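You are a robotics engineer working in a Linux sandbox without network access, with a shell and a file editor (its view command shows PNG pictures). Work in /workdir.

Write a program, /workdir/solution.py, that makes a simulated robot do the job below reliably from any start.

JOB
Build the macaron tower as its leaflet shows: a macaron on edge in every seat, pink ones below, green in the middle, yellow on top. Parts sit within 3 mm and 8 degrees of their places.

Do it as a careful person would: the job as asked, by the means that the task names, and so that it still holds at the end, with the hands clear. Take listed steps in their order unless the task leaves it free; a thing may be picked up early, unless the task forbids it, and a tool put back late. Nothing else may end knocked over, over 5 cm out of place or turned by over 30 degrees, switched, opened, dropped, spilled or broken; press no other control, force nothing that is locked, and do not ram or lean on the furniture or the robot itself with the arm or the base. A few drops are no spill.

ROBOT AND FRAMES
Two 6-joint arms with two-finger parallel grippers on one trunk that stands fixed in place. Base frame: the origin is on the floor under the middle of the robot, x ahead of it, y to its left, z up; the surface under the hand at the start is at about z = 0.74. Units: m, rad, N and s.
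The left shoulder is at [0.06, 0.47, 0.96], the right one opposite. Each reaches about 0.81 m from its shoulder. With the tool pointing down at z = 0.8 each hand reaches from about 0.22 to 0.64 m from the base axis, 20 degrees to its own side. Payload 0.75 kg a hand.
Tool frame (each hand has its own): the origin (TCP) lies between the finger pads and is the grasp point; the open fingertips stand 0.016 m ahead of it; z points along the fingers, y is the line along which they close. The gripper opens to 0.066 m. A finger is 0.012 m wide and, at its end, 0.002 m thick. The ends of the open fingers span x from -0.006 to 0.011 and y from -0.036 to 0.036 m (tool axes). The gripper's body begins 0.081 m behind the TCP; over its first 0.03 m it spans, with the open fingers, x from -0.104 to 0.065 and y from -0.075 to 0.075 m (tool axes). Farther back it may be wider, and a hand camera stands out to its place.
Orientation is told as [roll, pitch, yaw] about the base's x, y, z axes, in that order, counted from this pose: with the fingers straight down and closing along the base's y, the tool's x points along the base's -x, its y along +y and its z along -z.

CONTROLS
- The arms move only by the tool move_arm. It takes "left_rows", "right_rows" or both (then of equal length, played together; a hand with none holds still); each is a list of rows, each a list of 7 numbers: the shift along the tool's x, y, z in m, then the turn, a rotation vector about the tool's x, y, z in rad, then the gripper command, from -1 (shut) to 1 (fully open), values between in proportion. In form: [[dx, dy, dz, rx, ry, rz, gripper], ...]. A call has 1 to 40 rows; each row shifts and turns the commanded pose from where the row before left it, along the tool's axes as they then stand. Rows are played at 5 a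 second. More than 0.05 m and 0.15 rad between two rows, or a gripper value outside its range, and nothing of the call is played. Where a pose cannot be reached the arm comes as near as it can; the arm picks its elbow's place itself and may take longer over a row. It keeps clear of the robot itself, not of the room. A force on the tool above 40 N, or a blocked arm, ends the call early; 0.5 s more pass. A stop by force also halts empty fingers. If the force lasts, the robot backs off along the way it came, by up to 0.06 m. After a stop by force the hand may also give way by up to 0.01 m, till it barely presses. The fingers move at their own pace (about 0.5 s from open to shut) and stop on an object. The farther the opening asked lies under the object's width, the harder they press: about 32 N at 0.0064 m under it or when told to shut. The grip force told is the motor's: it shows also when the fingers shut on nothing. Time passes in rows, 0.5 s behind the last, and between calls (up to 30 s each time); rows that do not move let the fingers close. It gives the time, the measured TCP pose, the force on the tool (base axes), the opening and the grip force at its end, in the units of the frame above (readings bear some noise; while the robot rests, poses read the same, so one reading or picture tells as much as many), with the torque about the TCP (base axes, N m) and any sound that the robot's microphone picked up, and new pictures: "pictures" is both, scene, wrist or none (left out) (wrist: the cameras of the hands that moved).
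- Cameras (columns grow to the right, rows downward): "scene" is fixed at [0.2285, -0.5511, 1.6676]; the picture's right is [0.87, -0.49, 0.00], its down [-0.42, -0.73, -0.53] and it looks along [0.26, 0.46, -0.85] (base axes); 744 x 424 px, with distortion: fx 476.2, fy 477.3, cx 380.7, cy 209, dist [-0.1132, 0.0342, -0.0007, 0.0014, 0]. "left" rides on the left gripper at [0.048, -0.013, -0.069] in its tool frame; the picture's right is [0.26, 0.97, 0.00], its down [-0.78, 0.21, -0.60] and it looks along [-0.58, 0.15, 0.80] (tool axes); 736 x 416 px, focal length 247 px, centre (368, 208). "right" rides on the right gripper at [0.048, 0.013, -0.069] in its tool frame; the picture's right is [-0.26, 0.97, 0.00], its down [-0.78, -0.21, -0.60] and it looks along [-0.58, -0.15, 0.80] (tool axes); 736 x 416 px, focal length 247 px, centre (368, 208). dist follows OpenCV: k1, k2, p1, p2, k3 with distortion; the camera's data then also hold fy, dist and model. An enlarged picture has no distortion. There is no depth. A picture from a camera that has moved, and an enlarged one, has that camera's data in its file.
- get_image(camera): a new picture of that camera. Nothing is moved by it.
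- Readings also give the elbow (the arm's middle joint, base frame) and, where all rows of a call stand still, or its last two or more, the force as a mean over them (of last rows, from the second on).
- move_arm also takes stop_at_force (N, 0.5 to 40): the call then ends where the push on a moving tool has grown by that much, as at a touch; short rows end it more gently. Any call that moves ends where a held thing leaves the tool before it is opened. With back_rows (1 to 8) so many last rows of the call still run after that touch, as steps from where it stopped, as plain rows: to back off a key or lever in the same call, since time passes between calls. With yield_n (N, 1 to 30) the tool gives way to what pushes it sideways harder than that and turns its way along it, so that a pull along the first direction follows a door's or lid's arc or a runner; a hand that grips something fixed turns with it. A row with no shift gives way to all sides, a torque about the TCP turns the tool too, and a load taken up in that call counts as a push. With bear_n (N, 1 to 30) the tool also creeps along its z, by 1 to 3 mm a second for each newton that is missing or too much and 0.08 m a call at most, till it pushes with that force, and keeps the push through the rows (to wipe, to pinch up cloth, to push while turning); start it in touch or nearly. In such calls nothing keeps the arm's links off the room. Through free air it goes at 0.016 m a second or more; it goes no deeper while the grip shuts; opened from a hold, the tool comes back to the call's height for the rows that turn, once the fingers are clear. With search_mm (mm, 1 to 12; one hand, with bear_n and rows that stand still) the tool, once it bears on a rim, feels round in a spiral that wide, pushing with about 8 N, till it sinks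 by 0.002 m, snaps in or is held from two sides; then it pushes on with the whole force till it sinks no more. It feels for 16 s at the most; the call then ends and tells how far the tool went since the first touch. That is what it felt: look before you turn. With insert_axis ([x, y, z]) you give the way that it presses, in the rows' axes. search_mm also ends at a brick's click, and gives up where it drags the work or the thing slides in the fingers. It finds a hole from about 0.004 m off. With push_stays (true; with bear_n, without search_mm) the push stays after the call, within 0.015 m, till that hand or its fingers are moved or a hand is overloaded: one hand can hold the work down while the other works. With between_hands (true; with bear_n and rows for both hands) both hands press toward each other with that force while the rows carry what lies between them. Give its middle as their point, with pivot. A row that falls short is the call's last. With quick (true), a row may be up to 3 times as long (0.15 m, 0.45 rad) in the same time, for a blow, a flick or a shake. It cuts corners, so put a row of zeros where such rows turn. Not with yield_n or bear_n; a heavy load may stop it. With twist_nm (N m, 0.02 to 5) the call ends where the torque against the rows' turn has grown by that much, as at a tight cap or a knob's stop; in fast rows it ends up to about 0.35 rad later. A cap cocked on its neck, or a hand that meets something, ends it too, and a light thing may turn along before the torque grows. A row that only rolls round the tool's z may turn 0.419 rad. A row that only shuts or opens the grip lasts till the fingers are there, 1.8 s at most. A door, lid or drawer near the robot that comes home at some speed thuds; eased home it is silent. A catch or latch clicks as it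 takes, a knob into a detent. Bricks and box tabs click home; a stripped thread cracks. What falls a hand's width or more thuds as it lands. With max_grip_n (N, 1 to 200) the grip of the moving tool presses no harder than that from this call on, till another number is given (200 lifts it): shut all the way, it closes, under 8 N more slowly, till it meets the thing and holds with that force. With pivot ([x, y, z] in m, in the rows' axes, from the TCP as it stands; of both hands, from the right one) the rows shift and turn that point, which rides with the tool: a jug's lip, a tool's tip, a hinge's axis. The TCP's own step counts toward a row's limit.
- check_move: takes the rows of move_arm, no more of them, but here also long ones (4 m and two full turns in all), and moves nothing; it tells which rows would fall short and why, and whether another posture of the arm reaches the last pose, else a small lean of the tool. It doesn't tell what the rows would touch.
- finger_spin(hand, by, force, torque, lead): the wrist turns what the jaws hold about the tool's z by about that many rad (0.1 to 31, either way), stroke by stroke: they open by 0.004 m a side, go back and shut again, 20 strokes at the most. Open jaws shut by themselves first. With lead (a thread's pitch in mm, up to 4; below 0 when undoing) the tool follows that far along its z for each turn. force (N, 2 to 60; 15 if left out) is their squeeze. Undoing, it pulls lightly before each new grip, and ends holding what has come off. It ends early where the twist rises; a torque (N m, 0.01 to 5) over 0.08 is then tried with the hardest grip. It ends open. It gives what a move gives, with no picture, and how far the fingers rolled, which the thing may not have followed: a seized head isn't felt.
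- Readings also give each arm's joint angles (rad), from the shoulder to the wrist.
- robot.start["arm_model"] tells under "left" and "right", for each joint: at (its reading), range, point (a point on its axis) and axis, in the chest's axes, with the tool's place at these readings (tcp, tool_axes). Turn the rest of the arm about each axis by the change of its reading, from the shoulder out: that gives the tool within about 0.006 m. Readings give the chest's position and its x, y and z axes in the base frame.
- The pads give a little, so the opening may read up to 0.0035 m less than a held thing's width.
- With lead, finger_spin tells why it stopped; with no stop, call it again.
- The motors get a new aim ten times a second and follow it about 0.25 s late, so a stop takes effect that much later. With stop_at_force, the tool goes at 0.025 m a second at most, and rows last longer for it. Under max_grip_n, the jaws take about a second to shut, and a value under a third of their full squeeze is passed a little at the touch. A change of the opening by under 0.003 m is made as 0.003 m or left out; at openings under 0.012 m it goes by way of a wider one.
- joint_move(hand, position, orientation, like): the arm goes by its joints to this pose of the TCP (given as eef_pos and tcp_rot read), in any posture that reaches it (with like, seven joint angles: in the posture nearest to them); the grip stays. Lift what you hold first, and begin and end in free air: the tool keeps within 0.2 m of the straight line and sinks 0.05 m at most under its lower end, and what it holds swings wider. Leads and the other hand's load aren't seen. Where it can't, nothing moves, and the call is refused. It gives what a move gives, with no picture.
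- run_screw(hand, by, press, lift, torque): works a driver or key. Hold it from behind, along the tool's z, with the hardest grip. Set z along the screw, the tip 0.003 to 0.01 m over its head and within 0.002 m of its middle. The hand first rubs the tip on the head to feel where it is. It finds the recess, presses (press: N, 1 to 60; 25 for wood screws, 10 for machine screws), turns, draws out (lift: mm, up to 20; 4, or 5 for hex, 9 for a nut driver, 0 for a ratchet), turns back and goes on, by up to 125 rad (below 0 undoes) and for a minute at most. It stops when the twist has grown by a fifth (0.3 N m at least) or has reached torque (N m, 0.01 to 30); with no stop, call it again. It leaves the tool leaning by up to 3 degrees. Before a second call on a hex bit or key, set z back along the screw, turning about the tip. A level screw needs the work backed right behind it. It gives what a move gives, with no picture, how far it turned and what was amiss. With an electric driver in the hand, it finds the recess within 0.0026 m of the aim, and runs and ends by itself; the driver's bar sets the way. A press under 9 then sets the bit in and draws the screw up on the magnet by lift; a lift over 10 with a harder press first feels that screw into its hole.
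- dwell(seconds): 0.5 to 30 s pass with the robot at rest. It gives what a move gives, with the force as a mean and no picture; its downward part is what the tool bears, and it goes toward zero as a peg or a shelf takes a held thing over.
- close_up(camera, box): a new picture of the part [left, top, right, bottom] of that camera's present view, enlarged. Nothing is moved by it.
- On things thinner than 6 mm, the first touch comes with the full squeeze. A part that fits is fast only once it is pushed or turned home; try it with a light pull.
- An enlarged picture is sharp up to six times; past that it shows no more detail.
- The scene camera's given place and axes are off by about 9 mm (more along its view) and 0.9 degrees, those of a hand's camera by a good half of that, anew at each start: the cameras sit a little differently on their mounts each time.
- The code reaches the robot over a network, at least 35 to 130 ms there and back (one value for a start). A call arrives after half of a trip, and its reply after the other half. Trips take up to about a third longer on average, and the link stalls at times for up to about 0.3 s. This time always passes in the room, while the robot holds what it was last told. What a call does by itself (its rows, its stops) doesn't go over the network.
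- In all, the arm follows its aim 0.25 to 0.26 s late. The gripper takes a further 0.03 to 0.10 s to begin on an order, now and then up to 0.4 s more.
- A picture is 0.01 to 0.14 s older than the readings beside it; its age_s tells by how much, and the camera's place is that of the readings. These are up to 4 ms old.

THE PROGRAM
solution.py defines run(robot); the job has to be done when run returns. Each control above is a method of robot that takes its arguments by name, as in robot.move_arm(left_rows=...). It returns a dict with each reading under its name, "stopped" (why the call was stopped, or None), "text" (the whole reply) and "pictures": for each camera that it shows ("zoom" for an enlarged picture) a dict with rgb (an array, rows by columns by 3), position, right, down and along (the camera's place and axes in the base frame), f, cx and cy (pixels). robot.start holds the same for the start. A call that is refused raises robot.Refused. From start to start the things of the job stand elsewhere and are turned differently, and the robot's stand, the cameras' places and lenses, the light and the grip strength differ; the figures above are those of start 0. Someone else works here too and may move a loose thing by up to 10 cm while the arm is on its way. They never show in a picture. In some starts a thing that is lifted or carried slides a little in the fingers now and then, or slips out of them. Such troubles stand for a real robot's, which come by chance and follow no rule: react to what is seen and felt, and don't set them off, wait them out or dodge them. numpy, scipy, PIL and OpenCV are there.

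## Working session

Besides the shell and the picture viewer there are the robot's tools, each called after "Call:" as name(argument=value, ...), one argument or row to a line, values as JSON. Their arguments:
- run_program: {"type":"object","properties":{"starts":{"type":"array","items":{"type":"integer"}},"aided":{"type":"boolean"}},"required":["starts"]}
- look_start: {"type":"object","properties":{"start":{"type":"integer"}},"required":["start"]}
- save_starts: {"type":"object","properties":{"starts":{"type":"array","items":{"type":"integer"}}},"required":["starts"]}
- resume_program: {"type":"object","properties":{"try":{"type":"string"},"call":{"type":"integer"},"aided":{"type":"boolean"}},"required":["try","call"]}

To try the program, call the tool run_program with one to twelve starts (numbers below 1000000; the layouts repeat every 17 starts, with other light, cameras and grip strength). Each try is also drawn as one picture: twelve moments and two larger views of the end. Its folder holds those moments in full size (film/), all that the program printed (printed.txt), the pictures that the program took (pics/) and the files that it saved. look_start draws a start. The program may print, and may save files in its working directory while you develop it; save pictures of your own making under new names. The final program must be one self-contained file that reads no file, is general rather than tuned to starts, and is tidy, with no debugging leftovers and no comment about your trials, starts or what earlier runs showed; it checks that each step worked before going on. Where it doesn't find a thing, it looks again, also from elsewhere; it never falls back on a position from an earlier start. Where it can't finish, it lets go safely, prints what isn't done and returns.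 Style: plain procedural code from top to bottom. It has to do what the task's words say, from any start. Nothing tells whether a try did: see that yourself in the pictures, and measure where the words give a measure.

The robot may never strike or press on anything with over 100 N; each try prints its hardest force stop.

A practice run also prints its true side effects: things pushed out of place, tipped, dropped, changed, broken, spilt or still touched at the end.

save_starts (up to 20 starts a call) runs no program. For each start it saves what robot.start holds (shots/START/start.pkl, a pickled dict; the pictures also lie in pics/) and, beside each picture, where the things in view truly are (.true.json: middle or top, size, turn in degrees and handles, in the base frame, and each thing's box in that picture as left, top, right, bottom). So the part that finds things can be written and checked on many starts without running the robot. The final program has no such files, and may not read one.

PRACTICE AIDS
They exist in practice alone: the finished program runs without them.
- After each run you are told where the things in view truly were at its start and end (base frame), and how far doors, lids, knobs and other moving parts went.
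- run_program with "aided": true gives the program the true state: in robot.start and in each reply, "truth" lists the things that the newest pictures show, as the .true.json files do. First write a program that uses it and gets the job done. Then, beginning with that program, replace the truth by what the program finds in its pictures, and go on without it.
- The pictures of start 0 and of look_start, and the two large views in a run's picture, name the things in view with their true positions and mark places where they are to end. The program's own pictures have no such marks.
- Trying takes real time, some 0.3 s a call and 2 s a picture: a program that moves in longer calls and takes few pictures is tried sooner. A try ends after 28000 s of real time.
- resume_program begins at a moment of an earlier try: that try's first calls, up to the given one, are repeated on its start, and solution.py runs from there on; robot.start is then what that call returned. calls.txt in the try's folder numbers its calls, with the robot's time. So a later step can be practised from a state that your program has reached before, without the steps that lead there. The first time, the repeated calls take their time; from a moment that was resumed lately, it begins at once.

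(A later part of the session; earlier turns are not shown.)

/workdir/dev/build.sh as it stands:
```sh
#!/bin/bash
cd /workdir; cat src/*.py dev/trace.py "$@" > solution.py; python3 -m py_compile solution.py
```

```bash
cd /workdir && cat src/58_reaching.py src/60_macarons.py
```

```text
# ---------------------------------------------------------------- reaching for things

TOO_HARD = 2.6
STAND = blank(shape([box((-100, 205), (-600, 600), (700, 828))], 1))


def cheapest(options, *costs):
    """The option with the least sum of the costs, and that sum; a later cost is only worked out where it may decide."""
    queue = [(0, 0, k) for k in range(len(options))]
    while queue:
        total, done, k = heapq.heappop(queue)
        if done == len(costs):
            return options[k], total
        heapq.heappush(queue, (total + costs[done](*options[k]), done + 1, k))
    return None, np.inf


def crowding(T, opening, obstacles):
    """How near the hand comes to the table or an obstacle, on the scale of strain; farther back it needs more room."""
    form, obstacles = hand_shape(opening), [(STAND, np.eye(4)), *obstacles]
    own = form['edges'][:, :3]
    theirs = np.vstack([apply(inv(T) @ P, piece['edges'][::2, :3]) for piece, P in obstacles])
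    room = np.r_[np.minimum(gaps(apply(T, own), obstacles), apply(T, own)[:, 2] - TABLE), gaps(theirs, [(form, np.eye(4))])]
    depth = np.clip(-np.r_[own[:, 2], theirs[:, 2]], 0, 0.15)
    return 0.5 * np.exp(-(room - 0.08 * depth).min() / (2.5 * MM))


def far_from(world, T):
    """The pose at a safe height from which the tool comes to T along its own axis."""
    return T @ pose((0, 0, max(0, safe_height(world) - T[2, 3]) / min(T[2, 2], -0.6)))


def creep(hand, T):
    """A short move among things; tells whether nothing held the tool back."""
    return glide(hand, T) and norm((tool_now(hand) - T)[:3, 3]) < 7 * MM


def home_in(hand, world, thing, goal, back):
    """Brings the tool to the pose goal() at a thing, looking on the way; the last part comes from the side back of it."""
    end = goal()
    if not travel(hand, far_from(world, pose(2 * back) @ end), safe_height(world)):
        return False
    for attempt in range(7):
        view = see_stray(hand, world, thing) if is_stray(thing) else measure(hand, snapshot(hand), thing)
        if view and hand['held'] is not None:
            see_held(hand, view, pieces_of(thing['group']))
        change, end = inv(end) @ goal(), goal()
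        if not view or norm(change[:3, 3]) > 0.035 or norm(turn_of(change)) > 25 * DEG:
            return False
        start = pose(back) @ end
        miss = inv(start) @ tool_now(hand)
        trace('miss', miss)
        if attempt == 0:
            arrived = follow(hand, [joints_to(hand, pose(share * back) @ end) for share in (2, 1.3)], 0.12)
        else:
            arrived = line_up(hand, start, end)
        if not arrived:
            return False
        steady = norm((tool_now(hand) - start)[:3, 3]) < (2 + attempt / 2) * MM
        if attempt and steady and norm(miss[:3, 3]) < 15 * MM and norm(turn_of(miss)) < (3 + attempt / 2) * DEG:
            if all(creep(hand, pose(share * back) @ end) for share in (0.45, 0)):
                trace('end', inv(end) @ tool_now(hand))
                return norm((tool_now(hand) - end)[:3, 3]) < 2.5 * MM or creep(hand, end)
            trace('BLOCKED', inv(end) @ tool_now(hand))
            glide(hand, start, learn=False)
            break
    return False


def grab(hand, load, held, width, force):
    """Shuts the fingers on a shape that lies at the pose held in the tool frame; tells whether they have it."""
    before = hand['opening']
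    set_grip(hand, 0, force)
    hand.update(load=load, held=held, width=width, taken=hand['read'])
    trace('grip', hand['opening'])
    if not holds(hand):
        set_grip(hand, before)
    return hand['held'] is not None


def let_go(hand, opening):
    hand['held'] = None
    set_grip(hand, opening)


def put_back(hand, world):
    """Sets down what a hand still holds where it was taken from."""
    if holds(hand):
        travel(hand, raised(hand['taken'], 0.025), safe_height(world) + 0.02, 0.15)
        line_up(hand, raised(hand['taken'], 0.02), hand['taken'])
        glide(hand, raised(hand['taken'], 2 * MM), learn=False)
        let_go(hand, hand['width'] + 12 * MM)
        back_off(hand, UP, (0.015, 0.04))


# ---------------------------------------------------------------- moving macarons

SOFT_GRIP = 3.5
# A hold has the tool's pose in the macaron's frame, its width, and the openings on the way to it and on letting it go.
HOLDS = [{'tool': FINGERS_DOWN @ pose((-4 * MM, 0, -17.5 * MM)),
          'width': 23 * MM, 'before': 37 * MM, 'after': 29 * MM, 'penalty': 0}]
HOLDS += [{'tool': rot_x(tilt) @ rot_z(90 * DEG) @ FINGERS_DOWN @ pose((-4 * MM, 0, (3 * np.sin(tilt) ** 2 - 14) * MM)),
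           'width': 41 * MM, 'before': 51 * MM, 'after': 47 * MM, 'penalty': 0.5} for tilt in np.arange(-75, 91, 15) * DEG]
# The turns that leave a macaron as it is.
TURNS = [rot_z(flip) @ rot_y(spin) for flip in (0, np.pi) for spin in np.arange(0, 360, 10) * DEG]


def way_out(thing, index, T):
    """The direction in which the tool at the pose T leaves a seat."""
    up = UP if is_stray(thing) else (thing['pose'] @ thing['seats'][index])[:3, 2]
    up = up - T[:3, 1] * (up @ T[:3, 1])
    return up / norm(up)


def best_turn(hand, world, thing, index, tool, opening):
    """The turn of the macaron in a seat that suits the arm and leaves the hand most room, and its cost."""
    seat = thing['seats'][index]
    obstacles = pieces_of(world['things'], (thing, index))

    def effort(_, T):
        near = pose(0.044 * way_out(thing, index, T)) @ T
        return max(strain(hand, T), strain(hand, near)) + 0.1 * strain(hand, far_from(world, near))

    options = [(turn, thing['pose'] @ seat @ turn @ tool) for turn in TURNS]
    option, cost = cheapest([(turn, T) for turn, T in options if T[2, 2] < -np.cos(56 * DEG)],
                            lambda _, T: 0.5 * np.arccos(min(1, -T[2, 2])) ** 2 + T[2, 1] ** 2,
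                            effort, lambda _, T: crowding(T, opening, obstacles))
    return (option[0], cost) if cost < TOO_HARD else (None, np.inf)


def free_spots(world):
    """The roomiest places between the racks at which a macaron can be laid flat."""
    right, left = sorted(rack['pose'][1, 3] for rack in world['racks'])
    points = np.array([(x, y, TABLE + 15 * MM) for x in np.arange(0.3, 0.61, 0.05) for y in np.linspace(right, left, 9)])
    room = gaps(points, pieces_of(world['things']), 0.09)
    return [new_thing(STRAY, pose(points[k]) @ rot_x(90 * DEG))
            for k in np.argsort(0.05 * points[:, 0] - room)[:4] if room[k] > 0.04]


def best_target(hand, world, tier, hold, detour):
    """The best (thing, index, penalty) for a macaron in that hold, and its cost.

    That is the empty seat nearest to the hand's side, or another; or else a place from which it can be gripped anew."""
    empty = sorted((k for k, colour in enumerate(tier['filled']) if not colour),
                   key=lambda k: -hand['sign'] * (tier['pose'] @ tier['seats'][k])[1, 3])
    targets = [(tier, k, 0 if k == empty[0] else 0.5) for k in empty]
    for rack in world['racks']:
        taken = np.array([seat[:3, 3] for seat, colour in zip(SLOTS, rack['filled']) if colour]).reshape(-1, 3)
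        targets += [(rack, k, detour + 0.2 * (norm(taken - seat[:3, 3]) < 0.05).sum())
                    for k, seat in enumerate(SLOTS) if not rack['filled'][k]]
    targets += [(spot, 0, detour + 0.5) for spot in free_spots(world)]
    return cheapest(targets, lambda thing, k, penalty: penalty,
                    lambda thing, k, _: best_turn(hand, world, thing, k, hold['tool'], hold['after'])[1])


def take(hand, world, thing, index, hold):
    """Lifts a macaron out of its seat; tells whether the fingers got there."""
    grasp = thing['seats'][index] @ best_turn(hand, world, thing, index, hold['tool'], hold['before'])[0] @ hold['tool']
    up = way_out(thing, index, thing['pose'] @ grasp)
    set_grip(hand, hold['before'])
    if not home_in(hand, world, thing, lambda: thing['pose'] @ grasp, 0.022 * up):
        return False
    hand['colour'], thing['filled'][index] = thing['filled'][index], None
    grab(hand, MACARON, inv(hold['tool']), hold['width'], SOFT_GRIP)
    back_off(hand, up, (0.012, 0.03))
    return True


def put(hand, world, thing, index, hold):
    """Sets the held macaron into a seat, and notes it there if it sits well; tells whether it was let go."""
    turn = best_turn(hand, world, thing, index, hold['tool'], hold['after'])[0]
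    place = thing['seats'][index] @ turn
    up = way_out(thing, index, thing['pose'] @ place @ hold['tool'])

    def goal():
        deeper = (inv(hold['tool']) - hand['held'])[2, 3]
        return pose(up * np.clip(deeper, 1.5 * MM, 6 * MM)) @ thing['pose'] @ place @ inv(hand['held'])

    if not home_in(hand, world, thing, goal, 0.021 * up):
        return False
    let_go(hand, hold['after'])
    back_off(hand, up, (0.012, 0.035))
    if not is_stray(thing):
        thing['filled'][index] = hand['colour']
        view = measure(hand, snapshot(hand), thing)
        if not (view and sits_well(hand, view, thing, index, hand['colour'])):
            trace('BADLY SEATED', thing['name'], index)
            thing['filled'][index] = None
    return True


def move_macaron(world, tier, source, index, tries):
    """Moves a macaron to the tier, or to where it can be gripped better; tells whether there is a way to try."""
    detour = (0.8 if is_stray(source) else 1.6) + 0.3 * tries
    nearer = nearer_first(world, (source['pose'] @ source['seats'][index])[:3, 3])[0]
    (hand, hold), cost = cheapest(
        [(hand, hold) for hand in world['hands'] for hold in HOLDS],
        lambda hand, hold: hold['penalty'] + 0.3 * (hand is not nearer),
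        lambda hand, hold: best_turn(hand, world, source, index, hold['tool'], hold['before'])[1],
        lambda hand, hold: best_target(hand, world, tier, hold, detour)[1])
    trace('plan', hand['side'], [h is hold for h in HOLDS].index(True), cost)
    if cost == np.inf:
        return False
    make_room(world, hand)
    if not take(hand, world, source, index, hold):
        trace('TAKE FAILED')
        if not (is_stray(source) or find(hand, world, source)):
            return False
    for _ in range(4):
        if not holds(hand):
            break
        (thing, k, _), cost = best_target(hand, world, tier, hold, detour)
        trace('target', thing['name'], k, cost)
        if cost == np.inf or put(hand, world, thing, k, hold):
            break
        trace('PUT FAILED', hand['opening'], tool_now(hand))
        if holds(hand) and not is_stray(thing):
            find(hand, world, thing)
    put_back(hand, world)
    world['last place'] = tool_now(hand)[:3, 3] + 0.03 * tool_now(hand)[:3, 2]
    return True


def recount(world, tier):
    """Looks at all seats of a filled tier, and notes those as empty that don't show their macaron."""
    hand, shares = nearer_first(world, tier['pose'][:3, 3])[0], [0] * len(tier['seats'])
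    inspect(hand, world, tier, lambda view: count_seats(hand, view, tier, shares))
    tier['filled'] = [colour if share > 0.3 else None for colour, share in zip(tier['filled'], shares)]
    world['last place'] = tier['pose'][:3, 3]


def fill(world, tier, colour):
    """Fills the seats of a tier with the macarons of a colour; one that is missing is searched for and comes first."""
    tries, counted = 0, False
    while tries < 8:
        world['things'] = [thing for thing in world['things'] if not is_stray(thing) or thing['filled'][0]]
        sources = [(thing, k) for thing in [*filter(is_stray, world['things']), *world['racks']]
                   for k, held in enumerate(thing['filled']) if held == colour]
        empty = tier['filled'].count(None)
        trace('=====', colour, empty, len(sources), tries, world=world)
        if not empty and counted:
            return True
        if not empty:
            recount(world, tier)
            counted = True
        elif len(sources) < empty:
            trace('LOST', world['last place'], post=world)
            if not find_macaron(world, tier, colour):
                return False
        else:
            if not (keep_base_near(world) and move_macaron(world, tier, *sources[0], tries)):
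                return False
            tries = 0 if tier['filled'].count(None) < empty else tries + 1
    return False
```

```bash
cd /workdir && cat src/70_tiers.py src/90_run.py dev/trace.py dev/stress.py dev/resume.sh dev/ev.sh
```

```text
# ---------------------------------------------------------------- moving the base and the tiers

COLUMN_WIDTH, COLUMN_OPENING, FIRM_GRIP = 28 * MM, 54 * MM, 25


def grip_column(hand, world, thing, ends):
    """Grips a column so that the arm also gets it to one of the end poses; gives that pose's number, or None."""
    facing = azimuth_of(thing['pose'][:3, 3] - hand['shoulder']) - yaw_of(thing['pose'])
    obstacles = pieces_of(world['things'])
    options = [(pose((0, 0, thing['column'] - 10 * MM)) @ rot_z(facing + swing) @ rot_y(-tilt) @ FINGERS_DOWN
                @ pose((-4 * MM, 0, -2 * MM)), k, 0.3 * tilt ** 2 + 0.1 * swing ** 2)
               for tilt in np.arange(0, 66, 5) * DEG for swing in np.arange(-60, 61, 15) * DEG for k in range(len(ends))]
    (grasp, number, _), cost = cheapest(
        options, lambda grasp, k, penalty: penalty,
        lambda grasp, k, _: max(strain(hand, raised(T @ grasp, rise)) for T in (thing['pose'], ends[k]) for rise in (0, 0.04)),
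        lambda grasp, k, _: crowding(thing['pose'] @ grasp, COLUMN_OPENING, obstacles))
    trace('column', cost, grasp)
    set_grip(hand, COLUMN_OPENING)
    if cost > TOO_HARD or not home_in(hand, world, thing, lambda: thing['pose'] @ grasp, -0.028 * (thing['pose'] @ grasp)[:3, 2]):
        return None
    if grab(hand, thing['shape'], inv(tool_now(hand)) @ thing['pose'], COLUMN_WIDTH, FIRM_GRIP):
        return number
    leave_column(hand)
    return None


def leave_column(hand):
    glide(hand, tool_now(hand), learn=False)
    let_go(hand, COLUMN_OPENING)
    back_off(hand, -tool_now(hand)[:3, 2], (0.02, 0.06))


def building_place(world):
    """The place nearest to both shoulders to which the base can slide without touching anything."""
    base = world['base']
    start = base['pose'][:3, 3]
    around = np.vstack([apply(thing['pose'], thing['shape']['edges'][:, :3] if thing['shape']['hulls'] else MACARON_SOLID)[:, :2]
                        for thing in world['things'] if thing is not base])
    least = min(base['radius'] + 0.02, norm(around - start[:2]).min() - 2 * MM)

    def free(place):
        return all(norm(around - (start + t * (place - start))[:2]).min() > least for t in np.linspace(0, 1, 20))

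    places = [start] + [np.array([x, y, TABLE]) for x in np.arange(0.33, 0.7, 0.01) for y in np.arange(-0.2, 0.2, 0.01)]
    places.sort(key=lambda place: max(norm(place - hand['shoulder']) for hand in world['hands']))
    return next(place for place in places if free(place))


def slide_base(hand, world):
    """Slides the base, which is too heavy to lift, to the building place."""
    base = world['base']
    if grip_column(hand, world, base, [pose(building_place(world) - base['pose'][:3, 3]) @ base['pose']]) is None:
        return
    start, shift = tool_now(hand), building_place(world) - base['pose'][:3, 3]
    path = [joints_to(hand, pose(t * shift) @ start) for t in np.linspace(0, 1, int(norm(shift) / 0.04) + 2)[1:]]
    follow(hand, path, 0.03, learn=False)
    trace('slid', shift, (tool_now(hand) - start)[:3, 3], hand['reply']['stopped'], hand['reply'][hand['side'] + '_force'])
    move_group(base, pose((tool_now(hand) - start)[:3, 3] * [1, 1, 0]) @ base['pose'])
    leave_column(hand)


def keep_base_near(world):
    """Brings the base to where both hands reach all its seats, as long as its column is free; tells whether it is seen."""
    base = world['base']
    if len(base['group']) > 1 or norm(base['pose'][:3, 3] - world['site']) < 0.045:
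        return True
    hand = nearer_first(world, base['pose'][:3, 3])[0]
    for attempt in range(4):
        if not find(hand, world, base):
            return False
        if attempt == 3 or norm(building_place(world) - base['pose'][:3, 3]) < 0.04:
            break
        slide_base(hand, world)
    world['site'] = base['pose'][:3, 3].copy()
    return True


def watch(eye, hand, below, tier, expected):
    """Measures from the other hand how a tier stands over the one below; gives its pose, or None."""
    carrier = (hand_shape(hand['opening']), tool_now(hand))
    view = snapshot(eye, raised(below['pose'], 0.03)[:3, 3], 0.11)
    view = measure(eye, view, below, [carrier, (tier['shape'], expected)], wider=False)
    if not view:
        return None
    others = [carrier, *in_hand(eye)]
    T, score = locate(view, tier['shape'], expected, 0.021, np.array([-6, 0, 6]) * DEG, others, (-0.009, -0.003, 0.003, 0.009))
    trace('watch', inv(expected) @ T, score, view=view, form=tier['shape'], at=T, others=others)
    return T if score > SEEN else None


def lower_onto_peg(hand, eye, tier, below, key):
    """Lines the carried tier up over the peg and lowers it; tells whether it is home."""
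    def offset():
        T = watch(eye, hand, below, tier, tool_now(hand) @ hand['held']) if holds(hand) else None
        if T is not None:
            hand['held'] = inv(tool_now(hand)) @ T
            trace('off', inv(below['pose'] @ key) @ T)
            return inv(below['pose'] @ key) @ T

    for _ in range(8):
        off = offset()
        if off is None:
            return False
        end = below['pose'] @ key @ inv(hand['held'])
        if not line_up(hand, raised(end, 0.016), end, 0.7 * MM):
            return False
        if norm(off[:3, 3] - 0.016 * UP) > 4 * MM or norm(turn_of(off)) > 2 * DEG:
            continue
        for heights, engaged in (((0.012, 0.006), 9.5 * MM), ((-0.002,), 5 * MM)):
            off = offset() if all(glide(hand, raised(end, height), learn=height > 0.01) for height in heights) else None
            if off is None:
                return False
            if off[2, 3] > engaged or norm(off[:2, 3]) > 3 * MM:
                break
        else:
            return True
        glide(hand, raised(end, 0.02))
    return False


def carry_tier(hand, eye, world, tier, below, key, swing):
    """Carries the gripped tier onto the peg, while the other hand's camera watches; tells whether it is home."""
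    point = below['pose'][:3, 3]
    back_off(hand, UP, (0.015, 0.04))
    travel(eye, viewpoint(eye, point, point[2] + 0.17, swing, 0.25), safe_height(world))
    set_grip(eye, FULL_OPENING)
    return (holds(hand) and measure(eye, snapshot(eye, point + 0.03 * UP, 0.16), below, reach=0.13)
            and travel(hand, raised(below['pose'] @ key, 0.035) @ inv(hand['held']), safe_height(world) + 0.02, 0.15)
            and lower_onto_peg(hand, eye, tier, below, key))


def stack(world, tier, below):
    """Sets a tier onto the peg of the one below."""
    keys = [pose((0, 0, below['column'])) @ rot_z(k * 120 * DEG) for k in range(3)]
    if not keep_base_near(world):
        return False
    for swing in (0, 0, 0.35, -0.35, 0.2, -0.2):
        hand, eye = nearer_first(world, tier['pose'][:3, 3])
        if not ((tier['fallen'] or find(hand, world, below, lambda view: read_key(hand, below)))
                and find(hand, world, tier, lambda view: tier['name'] == TOP['name'] or read_key(hand, tier))):
            return False
        number = grip_column(hand, world, tier, [below['pose'] @ key for key in keys])
        if number is None:
            continue
        if not carry_tier(hand, eye, world, tier, below, keys[number], swing):
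            trace('TIER FAILED', hand['opening'], tool_now(hand), post=world)
            put_back(hand, world)
            continue
        leave_column(hand)
        rest(hand, safe_height(world) + 0.07)
        T = watch(eye, hand, below, tier, below['pose'] @ keys[number])
        tier.update(pose=below['pose'] @ keys[number] if T is None else T, fallen=True)
        off = inv(below['pose'] @ keys[number]) @ tier['pose']
        trace('off', off)
        if T is not None and norm(off[:3, 3]) < 2.5 * MM and norm(turn_of(off)) < 4 * DEG:
            tier.update(pose=below['pose'] @ keys[number], fallen=False, group=below['group'])
            below['group'].append(tier)
            return True
    return False


# ---------------------------------------------------------------- the job

def new_world(robot):
    """The hands and the things, each with the part of the table on which it is searched for."""
    things = []
    for kind, x, y, reach in ((RACK, 0.5, 0.28, 0.28), (RACK, 0.5, -0.28, 0.28), (BASE, 0.55, 0, 0.28),
                              (MIDDLE, 0.6, 0, 0.49), (TOP, 0.6, 0, 0.49)):
        things.append(new_thing(kind, pose((x, y, TABLE)), 'unknown' if kind is RACK else None))
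        things[-1]['region'] = np.array([x, y, TABLE]), reach
    return {'robot': robot, 'hands': [new_hand(robot, side) for side in ('left', 'right')], 'things': things,
            'racks': things[:2], 'base': things[2], 'middle': things[3], 'top': things[4], 'site': np.zeros(3)}


def ready_hand(hand, world):
    """Calibrates a hand's camera, if need be again before another background."""
    robot, side = hand['robot'], hand['side']
    for inward in np.array([10, 40, -10, 65]) * DEG:
        if calibrate(hand, robot.get_image(camera=side)['pictures'][side]):
            return True
        rest(hand, 1.0, inward)
    return False


def sort_colours(world):
    """Tells the macarons' colours apart; the pink ones of each rack set the balance of its camera."""
    tints = [[None] * len(SLOTS) for _ in world['racks']]
    for hand, rack, noted in zip(world['hands'], world['racks'], tints):
        if not find(hand, world, rack, lambda view: read_tints(hand, view, rack, noted)):
            return False
    cast, coolness = np.moveaxis(tints, 2, 0)
    pink = cast < np.median(cast)
    coolness = coolness - (coolness * pink).sum(1, keepdims=True) / pink.sum(1, keepdims=True).clip(1)
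    yellow = ~pink & (coolness <= np.sort(coolness[~pink])[len(TOP['seats']) - 1])
    trace('shades', cast, coolness)
    for rack, colours in zip(world['racks'], np.where(pink, 'pink', np.where(yellow, 'yellow', 'green'))):
        rack['filled'] = colours.tolist()
    return True


def build(world):
    """Takes the leaflet's steps in their order; gives the names of those that aren't done."""
    steps = [('calibrating the cameras', lambda: all(ready_hand(hand, world) for hand in world['hands'])),
             ('finding the parts', lambda: all(spot(world, thing) for thing in world['things'])),
             ('sorting the macarons', lambda: sort_colours(world)),
             ('the base', lambda: keep_base_near(world)),
             ('the pink macarons', lambda: fill(world, world['base'], 'pink')),
             ('the middle tier', lambda: stack(world, world['middle'], world['base'])),
             ('the green macarons', lambda: fill(world, world['middle'], 'green')),
             ('the top tier', lambda: stack(world, world['top'], world['middle'])),
             ('the yellow macarons', lambda: fill(world, world['top'], 'yellow'))]
    for number, (name, step) in enumerate(steps):
        if number < world.get('step', 0): continue  # trace
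        world['step'] = number  # trace
        trace('#####', name, world=world)
        try:
            done = step()
        except world['robot'].Refused as refusal:
            print('A call was refused:', refusal)
            done = False
        if not done:
            return [name for name, _ in steps[number:]]
    return []


def finish(world, left_over):
    for hand in world['hands']:
        put_back(hand, world)
        rest(hand, safe_height(world))
    trace('END', post=world)
    print('Not done: ' + ', '.join(left_over) + '.' if left_over else 'The tower is built.')


def run(robot):
    world = new_world(robot)
    finish(world, build(world))


# ---- development only
import pickle, time, os, zlib, base64
np.set_printoptions(precision=3, suppress=True, linewidth=200)
_T = {'n': 0, 'calls': 0, 'clock': 0, 'truth': None, 't0': time.time()}
_RESUME = None
import builtins
def print(*a, flush=False):
    line = ' '.join(map(str, a))
    with open('log.txt', 'a') as f: f.write(line + '\n')
    if any(k in line for k in ('!!!', 'DROP', 'BLOCKED', 'LOST', 'BADLY', 'FAILED', 'TRUE', 'MOVED', 'Not done', 'built', 'real ', 'STRAY', 'END')): builtins.print(line[:330], flush=True)
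def _fmt(x):
    if isinstance(x, np.ndarray) and x.shape == (4, 4):
        return '[%s | %s]' % (' '.join('%.1f' % v for v in x[:3, 3] * 1e3), ' '.join('%.1f' % v for v in turn_of(x) / DEG))
    if isinstance(x, (float, np.floating)): return '%.4g' % x
    return str(x).replace('\n', '')
class _Pk(pickle.Pickler):
    def persistent_id(s, o):
        if isinstance(o, _Spy): return 'robot'
        for k in ('BASE', 'MIDDLE', 'TOP', 'RACK'):
            for f in ('shape', 'seats'):
                if o is globals()[k][f]: return k + ' ' + f
        if isinstance(o, np.ndarray) and o.ndim == 3 and o.dtype == np.uint8: return 'img %d %d' % o.shape[:2]
def trace(*a, view=None, form=None, at=None, others=(), world=None, post=None):
    tag = ''
    if post is not None: world = post
    if world is not None:
        with open('ck%04d.pkl' % _T['calls'], 'wb') as f: _Pk(f).dump(world)
    if view is not None:
        _T['n'] += 1; tag = 'v%03d' % _T['n']
        at = a[2] if at is None else at
        with open(tag + '.pkl', 'wb') as f:
            small = lambda F: {'hulls': [(p.astype(np.float32), m, r) for p, m, r in F['hulls']], 'edges': F['edges'].astype(np.float32)}
            f.write(zlib.compress(pickle.dumps(dict(jpg=cv2.imencode('.png', view['rgb'])[1], view={k: view[k] for k in ('pose', 'f', 'centre')}, form=small(form), at=at, others=[(small(blank(F)), T) for F, T in others], what=str(a[:2]), truth=_T['truth'])), 1))
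    print('%4d %4.0fs' % (_T['calls'], _T['clock']), *map(_fmt, a), tag, flush=True)
    if post is not None and _T['truth'] and _POST: _post(post)
_POST = True
def _post(world):
    """True state: every macaron against the nearest true seat."""
    seen = {}; robot = world['robot'].r
    for cam in ('scene', 'left', 'right'):
        _T['calls'] += 1
        for t in robot.get_image(camera=cam).get('truth') or []: seen[(t['name'], tuple(t['centre']))] = t
    seats = []
    for t in seen.values():
        K = {'tower base': BASE, 'middle tier': MIDDLE, 'top tier': TOP}.get(t['name'])
        if K:
            print('   true', t['name'], t['centre'], t['yaw'], t['tilt'])
            seats += [(K['name'], pose((*t['centre'][:2], t['foot_top_z'][0])) @ rot_z(t['yaw'] * DEG) @ S) for S in K['seats']]
        if t['name'] == 'macaron rack': seats += [('rack', pose((*t['centre'][:2], TABLE)) @ rot_z((t['yaw'] + 90) * DEG) @ S) for S in SLOTS]
    seats += [('rack', r['pose'] @ S) for r in world['racks'] for S in SLOTS]
    out = []
    for t in seen.values():
        if t['name'] == 'macaron' and seats:
            d, n = min((norm(S[:3, 3] - t['centre']) * 1e3, n) for n, S in seats)
            out.append('%s %.1f/%d' % (n[0], d, min(t['tilt'], 180 - t['tilt'])) if d < 3 or (n == 'rack' and d < 22 and abs(t['centre'][2] - 0.768) < 0.002) else '?? %s %s tilt %s' % (t['centre'], t['yaw'], t['tilt']))
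    print('   TRUE macarons', len(out), sorted(o for o in out if o[0] != 'r'), flush=True)
def _moved(truth):
    for t in truth:
        if t['name'] == 'macaron': continue
        key = t['name'] + (' L' if t['name'] == 'macaron rack' and t['centre'][1] > 0 else '')
        old = _T.setdefault('things', {}).get(key); _T['things'][key] = t
        if old and 'centre' in t and (norm(np.subtract(old['centre'][:2], t['centre'][:2])) > 0.004 or t.get('tilt') != old.get('tilt') and abs(t.get('tilt', 0) - old.get('tilt', 0)) > 5):
            print('%4d      MOVED' % _T['calls'], key, old['centre'], old.get('yaw'), '->', t['centre'], t.get('yaw'), t.get('tilt'), flush=True)
class _Spy:
    def __init__(s, r): s.r = r; s.start = r.start; s.Refused = r.Refused
    def __getattr__(s, n):
        def f(**k):
            _T['calls'] += 1
            r = getattr(s.r, n)(**k); _T['clock'] = r.get('clock', _T['clock'])
            if r.get('truth'): _T['truth'] = r['truth']; _moved(r['truth'])
            extra = [l for l in r['text'].split('\n') if l and not l.startswith(('clock', 'left_', 'right_', 'chest', 'left joints', 'right joints'))]
            if n in ('move_arm', 'joint_move') and (extra or r['stopped']): trace('!!!', r['stopped'], extra)
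            return r
        return f
_run = run
def run(robot):
    spy = _Spy(robot)
    if _RESUME:
        import io
        class U(pickle.Unpickler):
            def persistent_load(s, p):
                p = p.split()
                return spy if p[0] == 'robot' else np.zeros((int(p[1]), int(p[2]), 3), np.uint8) if p[0] == 'img' else globals()[p[0]][p[1]]
        _T['calls'] = _RESUME[0]
        globals().get('_experiment', lambda w: finish(w, build(w)))(U(io.BytesIO(zlib.decompress(base64.b64decode(_RESUME[1])))).load())
    else: _run(spy)
    print('real %.0f s, cpu %.0f s' % (time.time() - _T['t0'], time.process_time()))
# ---- development only: lets macarons go in mid-carry to try out the recovery
_DROP = {'p': 0.45, 'dice': None, 'arm': False, 'tiers': 0.0}
_travel = travel
def travel(hand, T, height, speed=0.2):
    if _DROP['dice'] is None: _DROP['dice'] = np.random.default_rng(int(abs(hand['given'].sum() + hand['mount'].sum()) * 1e7) + _T['calls'])
    if hand['held'] is not None and hand.get('_tag') is not hand['taken']:
        hand['_tag'] = hand['taken']
        if hand['load'] is MACARON:
            _DROP['arm'] = not _DROP.get('just') and _DROP['dice'].random() < _DROP['p']
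        else:
            _DROP['arm'] = not _DROP.get('tier', {}).get(id(hand['load'])) and _DROP['dice'].random() < _DROP['tiers']
            _DROP.setdefault('tier', {})[id(hand['load'])] = True
        _DROP['just'] = _DROP['arm']
    return _travel(hand, T, height, speed)
_play = play
def play(hand, poses, **options):
    if _DROP['arm'] and hand['held'] is not None and len(poses) > 8:
        _DROP['arm'] = False
        k = int(_DROP['dice'].integers(1, len(poses)))
        _play(hand, poses[:k]); grip = hand['grip']
        hand['grip'] = float(np.clip(2 * (hand['opening'] + 0.006) / FULL_OPENING - 1, -1, 1)); _play(hand, (poses[k:] + poses[-1:] * 3)[:3])
        trace('DROP', k, len(poses), tool_now(hand)[:3, 3])
        hand['grip'] = grip; _play(hand, [hand['command']] * 3); hand['held'] = None
        return False
    return _play(hand, poses, **options)
#!/bin/bash
# resume.sh RUN CALL [extra files]
cd /workdir; R=$1; C=$2; shift 2
python3 -c "
import zlib,base64
print('_RESUME = (%d, %r)'%($C, base64.b64encode(zlib.compress(open('runs/$R/ck%04d.pkl'%$C,'rb').read()))))" > /tmp/resume_blob.py
dev/build.sh /tmp/resume_blob.py "$@"
#!/bin/bash
# ev.sh RUN : the troubles of a run, briefly
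awk '/ plan /{plan=$0} / target /{t=$0; if (plan !~ /plan (left|right) 0 0\./ && plan !~ /plan (left|right) [5-8] 1\./) print t} / plan /{if ($0 !~ /plan (left|right) 0 0\./ && $0 !~ /plan (left|right) [5-8] 1\./) print} /DROP|BADLY|BLOCKED|TAKE FAILED|TIER FAILED|left the tool|out of reach|force/{print substr($0,1,130)} /PUT FAILED/{if ($5>0) print} /TRUE mac/{ if (match($0,/\?\?[^\x27]*/)) print "        ", substr($0,RSTART,RLENGTH)} /STRAY\?/{ n=NF; if ($(n-2)>0.45) print}' /workdir/runs/$1/log.txt | cut -c1-140
```

```bash
cd /workdir && dev/build.sh && grep -n "" runs/024_start14/log.txt | awk -F: '$2+0>=255 && $2+0<=300' | cut -c1-170 | sed -n 1,60p
```

```text
179: 256  483s look rack [6.3 2.5 2.6 | 1.5 -1.3 0.2] 0.7643 v070
180: 256  483s miss [-4.2 1.2 -83.1 | -1.6 -0.9 0.3] 
181: 258  485s look rack [1.4 -1.4 0.2 | -0.4 -0.1 -0.1] 0.723 v071
182: 258  485s miss [-3.5 3.3 -7.7 | 0.1 -0.3 -0.1] 
183: 260  488s lined [0.6 0.6 -0.1 | 0.2 0.0 0.1] 
184: 262  491s end [0.6 0.3 -0.1 | 0.2 0.2 -0.1] 
185: 263  493s grip 0.0232 
186: 265  496s target base 5 0.617 
187: 267  500s look base [1.9 3.5 1.1 | 2.1 -0.4 0.1] 0.6557 v072
188: 267  500s held [-2.7 -0.4 -0.2 | -1.6 0.0 0.4] [ 0.007 -0.     0.018] 0.7526 v073
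189: 267  500s miss [-0.5 8.3 -67.3 | -1.9 1.3 -0.8] 
190: 269  503s look base [-5.3 -7.1 -5.3 | -0.8 0.7 -0.5] 0.6926 v074
191: 269  503s held [-0.1 -0.0 0.1 | -0.1 0.0 -0.2] [ 0.007 -0.     0.018] 0.7741 v075
192: 269  503s miss [2.0 -5.5 -10.9 | 1.2 0.0 0.4] 
193: 273  509s lined [-0.4 0.5 -0.6 | 0.0 0.2 -0.2] 
194: 275  512s end [-0.4 -0.8 -5.2 | 0.6 -0.1 0.0] 
195: 280  517s look base [3.1 3.4 5.1 | 0.8 -0.6 0.1] 0.6863 v076
196: 280  517s seated base 5 [-0.8 -1.2 0.6 | 12.3 0.1 2.5] 1.4 1 0.6066 v077
197: 280  517s BADLY SEATED base 5 
198: 280  517s ===== pink 3 2 1 
199: 280  517s LOST [0.286 0.009 0.799] 
204: 287  531s look rack [0.3 -1.4 4.1 | 1.5 -1.6 2.2] 0.672 v078
205: 287  531s look base [4.2 -7.8 -7.2 | -1.3 0.0 1.4] 0.7088 v079
206: 287  531s patches v080
207: 288  531s STRAY? [0.302 0.008 0.78 ] [-0.456 -0.743  0.49 ] 0.0001734 0.7539 0.4456 v081
208: 288  531s seated base 5 [0.5 0.1 1.2 | 7.9 0.0 3.6] 0.5 1 0.5587 v082
209: 288  531s ===== pink 3 3 1 
210: 288  531s plan left 7 1.51 
211: 291  554s look base [1.1 -1.0 0.5 | 0.4 -1.0 -0.3] 0.7222 v083
212: 292  554s stray [-0.2 -0.8 -0.8 | -0.1 -0.0 0.3] 0.6792 v084
213: 292  554s miss [5.3 -2.7 -78.3 | -0.3 1.1 -0.1] 
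214: 294  560s look base [0.0 0.3 -0.6 | -0.1 0.2 0.1] 0.6913 v085
215: 295  560s stray [0.1 0.1 -0.1 | -0.3 0.0 0.0] 0.6657 v086
216: 295  560s miss [0.6 -0.4 -5.0 | 0.0 0.1 -0.5] 
```

```bash
cd /workdir && cat dev/show.py dev/crop.py dev/t_plan.py dev/ck.py dev/common.py dev/stats.py
```

```text
from common import *
def loadv(run,n):
    import zlib; b=open((glob.glob(f'/workdir/runs/{run}/v{int(n):03d}.pkl')+glob.glob(f'/workdir/runs/{run}*/v{int(n):03d}.pkl'))[0],'rb').read(); d=pickle.loads(zlib.decompress(b) if b[0]==0x78 else b); d['view']['rgb']=cv2.imdecode(d['jpg'],1); return d
if __name__=='__main__':
    ims=[]; k=float(os.environ.get('K',1)); cols=int(os.environ.get('C',2))
    for n in sys.argv[2:]:
        d=loadv(sys.argv[1],n); v=d['view']; v['rgb']=(255*(v['rgb']/255.)**0.75).astype(np.uint8)
        im=draw(v,[(d['form'],d['at'])] if not os.environ.get('RAW') else [],d['others'],k=k); im=cv2.resize(im,(int(736*k),int(416*k))) if im.shape[1]!=int(736*k) or im.shape[0]!=int(416*k) else im
        cv2.putText(im,n,(5,20),0,0.7,(255,255,255),2); ims.append(im)
    while len(ims)%cols: ims.append(ims[0]*0)
    cv2.imwrite('/tmp/m.png',np.vstack([np.hstack(ims[i:i+cols]) for i in range(0,len(ims),cols)]))
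"""crop.py run:n ...  -> /tmp/m.png, each view cropped round the fitted thing (env R half-size px, K zoom, C cols, RAW)"""
from show import *
R=int(os.environ.get('R',70)); k=float(os.environ.get('K',3)); cols=int(os.environ.get('C',4)); ims=[]
for a in sys.argv[1:]:
    run,n=a.split(':'); d=loadv(run,n); v=d['view']; v['rgb']=(255*(v['rgb']/255.)**0.75).astype(np.uint8)
    im=draw(v,[(d['form'],d['at'])] if not os.environ.get('RAW') else [],d['others'],k=k)
    c=(project(v,d['at'][:3,3])[0]*k).astype(int); r=int(R*k); im=cv2.copyMakeBorder(im,r,r,r,r,0)
    c=c.clip(0,np.array(im.shape[1::-1])-2*r); im=im[c[1]:c[1]+2*r,c[0]:c[0]+2*r].copy(); cv2.putText(im,a,(5,20),0,0.6,(255,255,255),2); ims.append(im)
while len(ims)%cols: ims.append(ims[0]*0)
cv2.imwrite('/tmp/m.png',np.vstack([np.hstack(ims[i:i+cols]) for i in range(0,len(ims),cols)]))
from ck import *
def conv(w):
    for t in w['things']: t.setdefault('fallen',False)
    for h in w['hands']: h['bias']=np.eye(4)
    return w
def plan(world,tier,source,index,detour=0.8):
    nearer = nearer_first(world, (source['pose'] @ source['seats'][index])[:3, 3])[0]
    (hand, hold), cost = cheapest(
        [(hand, hold) for hand in world['hands'] for hold in HOLDS],
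        lambda hand, hold: hold['penalty'] + 0.3 * (hand is not nearer),
        lambda hand, hold: best_turn(hand, world, source, index, hold['tool'], hold['before'])[1],
        lambda hand, hold: best_target(hand, world, tier, hold, detour)[1])
    if cost==np.inf: return 'NONE'
    t1,c1=best_turn(hand, world, source, index, hold['tool'], hold['before']); (th,k,pen),c2=best_target(hand,world,tier,hold,detour)
    t2,_=best_turn(hand,world,th,k,hold['tool'],hold['after'])
    A=source['pose']@source['seats'][index]@t1@hold['tool']; B=th['pose']@th['seats'][k]@t2@hold['tool']
    ob=pieces_of(world['things'])
    hi=[h is hold for h in HOLDS].index(True)
    return '%s hold %s take %.2f (th %2.0f strain %.2f) -> %s %d pen %.1f put %.2f (th %2.0f strain %.2f crowd %.2f)'%(hand['side'],'F' if hi==0 else 'R%d'%(-90+15*hi),c1,np.arccos(-A[2,2])/DEG,strain(hand,A),th['name'],k,pen,c2-pen,np.arccos(-B[2,2])/DEG,strain(hand,B),crowding(B,hold['after'],ob))
if __name__=='__main__':
  for run in sys.argv[1:]:
    for n,w in cks(run).items():
        st=w.get('step')
        if st not in (3,5,7): continue
        conv(w); tier,colour={3:(w['base'],'pink'),5:(w['middle'],'green'),7:(w['top'],'yellow')}[st]
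        src=[(t,k) for t in w['racks'] for k,c in enumerate(t['filled']) if c==colour]
        if not src or None not in tier['filled']: continue
        t0=time.time(); r=plan(w,tier,*src[0]); print(run,n,colour,r,'%.1fs'%(time.time()-t0),flush=True)
from show import *
class U(pickle.Unpickler):
    def persistent_load(s, p):
        p = p.split()
        return None if p[0] == 'robot' else np.zeros((int(p[1]), int(p[2]), 3), np.uint8) if p[0] == 'img' else globals()[p[0]][p[1]]
def cks(run): return {int(f[-8:-4]):U(open(f,'rb')).load() for f in sorted(glob.glob(f'/workdir/runs/{run}*/ck*.pkl'))}
if __name__=='__main__':
  for side in (0,1):
    for run in sys.argv[1:]:
      for n,w in cks(run).items():
        h=w['hands'][side]; j=np.delete(h['reply'][h['side']+'_joint angles'],2)*np.where([1,0,0,1,0,1],-h['sign'],1)
        print(n,h['side'],(h['lag'].T*1e3).round().astype(int).tolist(),'bias',six(h['bias']).round(1),'q-j',((h['q']-j)*1e3).round(1))
import json,pickle,glob,sys,os,time
sys.path.insert(0,'/workdir/dev')
from mont import mont
def _load_src(upto=99):
    return ''.join(open(f).read() for f in sorted(glob.glob('/workdir/src/*.py')) if int(os.path.basename(f)[:2])<=upto)
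def trace(*a,**k): pass
exec(compile(_load_src(),'src','exec'),globals())
np.set_printoptions(precision=3,suppress=True,linewidth=170)
def load(f):
    f=f[:-4] if f.endswith('.png') else f
    p={k:(np.array(v) if isinstance(v,list) else v) for k,v in json.load(open(f+'.json')).items()}
    p['rgb']=cv2.imread(f+'.png')[...,::-1].copy(); return p
def draw(view,things,others=(),k=1.0,img=None,col=(0,0,255)):
    im=cv2.resize(view['rgb'][...,::-1],None,fx=k,fy=k,interpolation=cv2.INTER_CUBIC) if img is None else img
    for i,(form,T) in enumerate(things):
        p=outline(view,form,T,[*others,*things[:i],*things[i+1:]])[:,:3]
        for u in (project(view,apply(T,p))[0]+0.5)*k-0.5: cv2.circle(im,(int(round(u[0])),int(round(u[1]))),1 if k>1.6 else 0,col,-1)
    return im
def six(T): return np.r_[T[:3,3]*1e3,turn_of(T)/DEG]
import re,sys,glob,numpy as np
np.set_printoptions(precision=2,suppress=True,linewidth=200)
def P(l): 
    m=re.search(r'\[([-\d. ]+)\|([-\d. ]+)\]',l); return np.array((m[1]+m[2]).split(),float)
for d in sorted(sum((glob.glob(f'/workdir/runs/{r}*') for r in sys.argv[1:]),[])):
    L=open(d+'/log.txt').read().split('\n'); print('==',d.split('/')[-1])
    def low(key,n=3):
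        v=sorted((float(l.split()[-2]),l.split()[-1]) for l in L if key in l and re.search(r' v\d+$',l)); return ' '.join('%.2f:%s'%x for x in v[:n])
    def big(key,f,n=3):
        v=sorted(((f(P(l)),l.split()[0]) for l in L if key in l and '|' in l),reverse=True); return ' '.join('%.1f@%s'%x for x in v[:n])
    print(' scores: rack',low(' look rack',2),'| base',low(' look base',2),'| mid',low(' look middle',2),'| top',low(' look top',2),'| watch',low(' watch ',1),'| held',low(' held ',2),'| seated',low(' seated ',2),'| scene',low(' scene ',1))
    n=np.linalg.norm
    print(' end xy',big(' end ',lambda p:n(p[:2])),'| end z',big(' end ',lambda p:abs(p[2])),'| held shift',big(' held ',lambda p:n(p[:3])),'| held turn',big(' held ',lambda p:n(p[3:])),'| seated',big(' seated ',lambda p:n(p[:3])),'turn',big(' seated ',lambda p:n(p[3:]),2))
    w=sorted((float(l.split()[3]),l.split()[0]) for l in L if ' way ' in l)[::-1]; print(' way',w[:4],'| key',[l.split('key')[1] for l in L if ' key ' in l],'| calib',[l.split()[-1] for l in L if 'calibrate' in l], '| =====',sum('=====' in l for l in L))
```

```bash
cd /workdir/dev && K=1.3 python3 show.py 024_start14 72 74 76 77
```

```text
(no output)
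```

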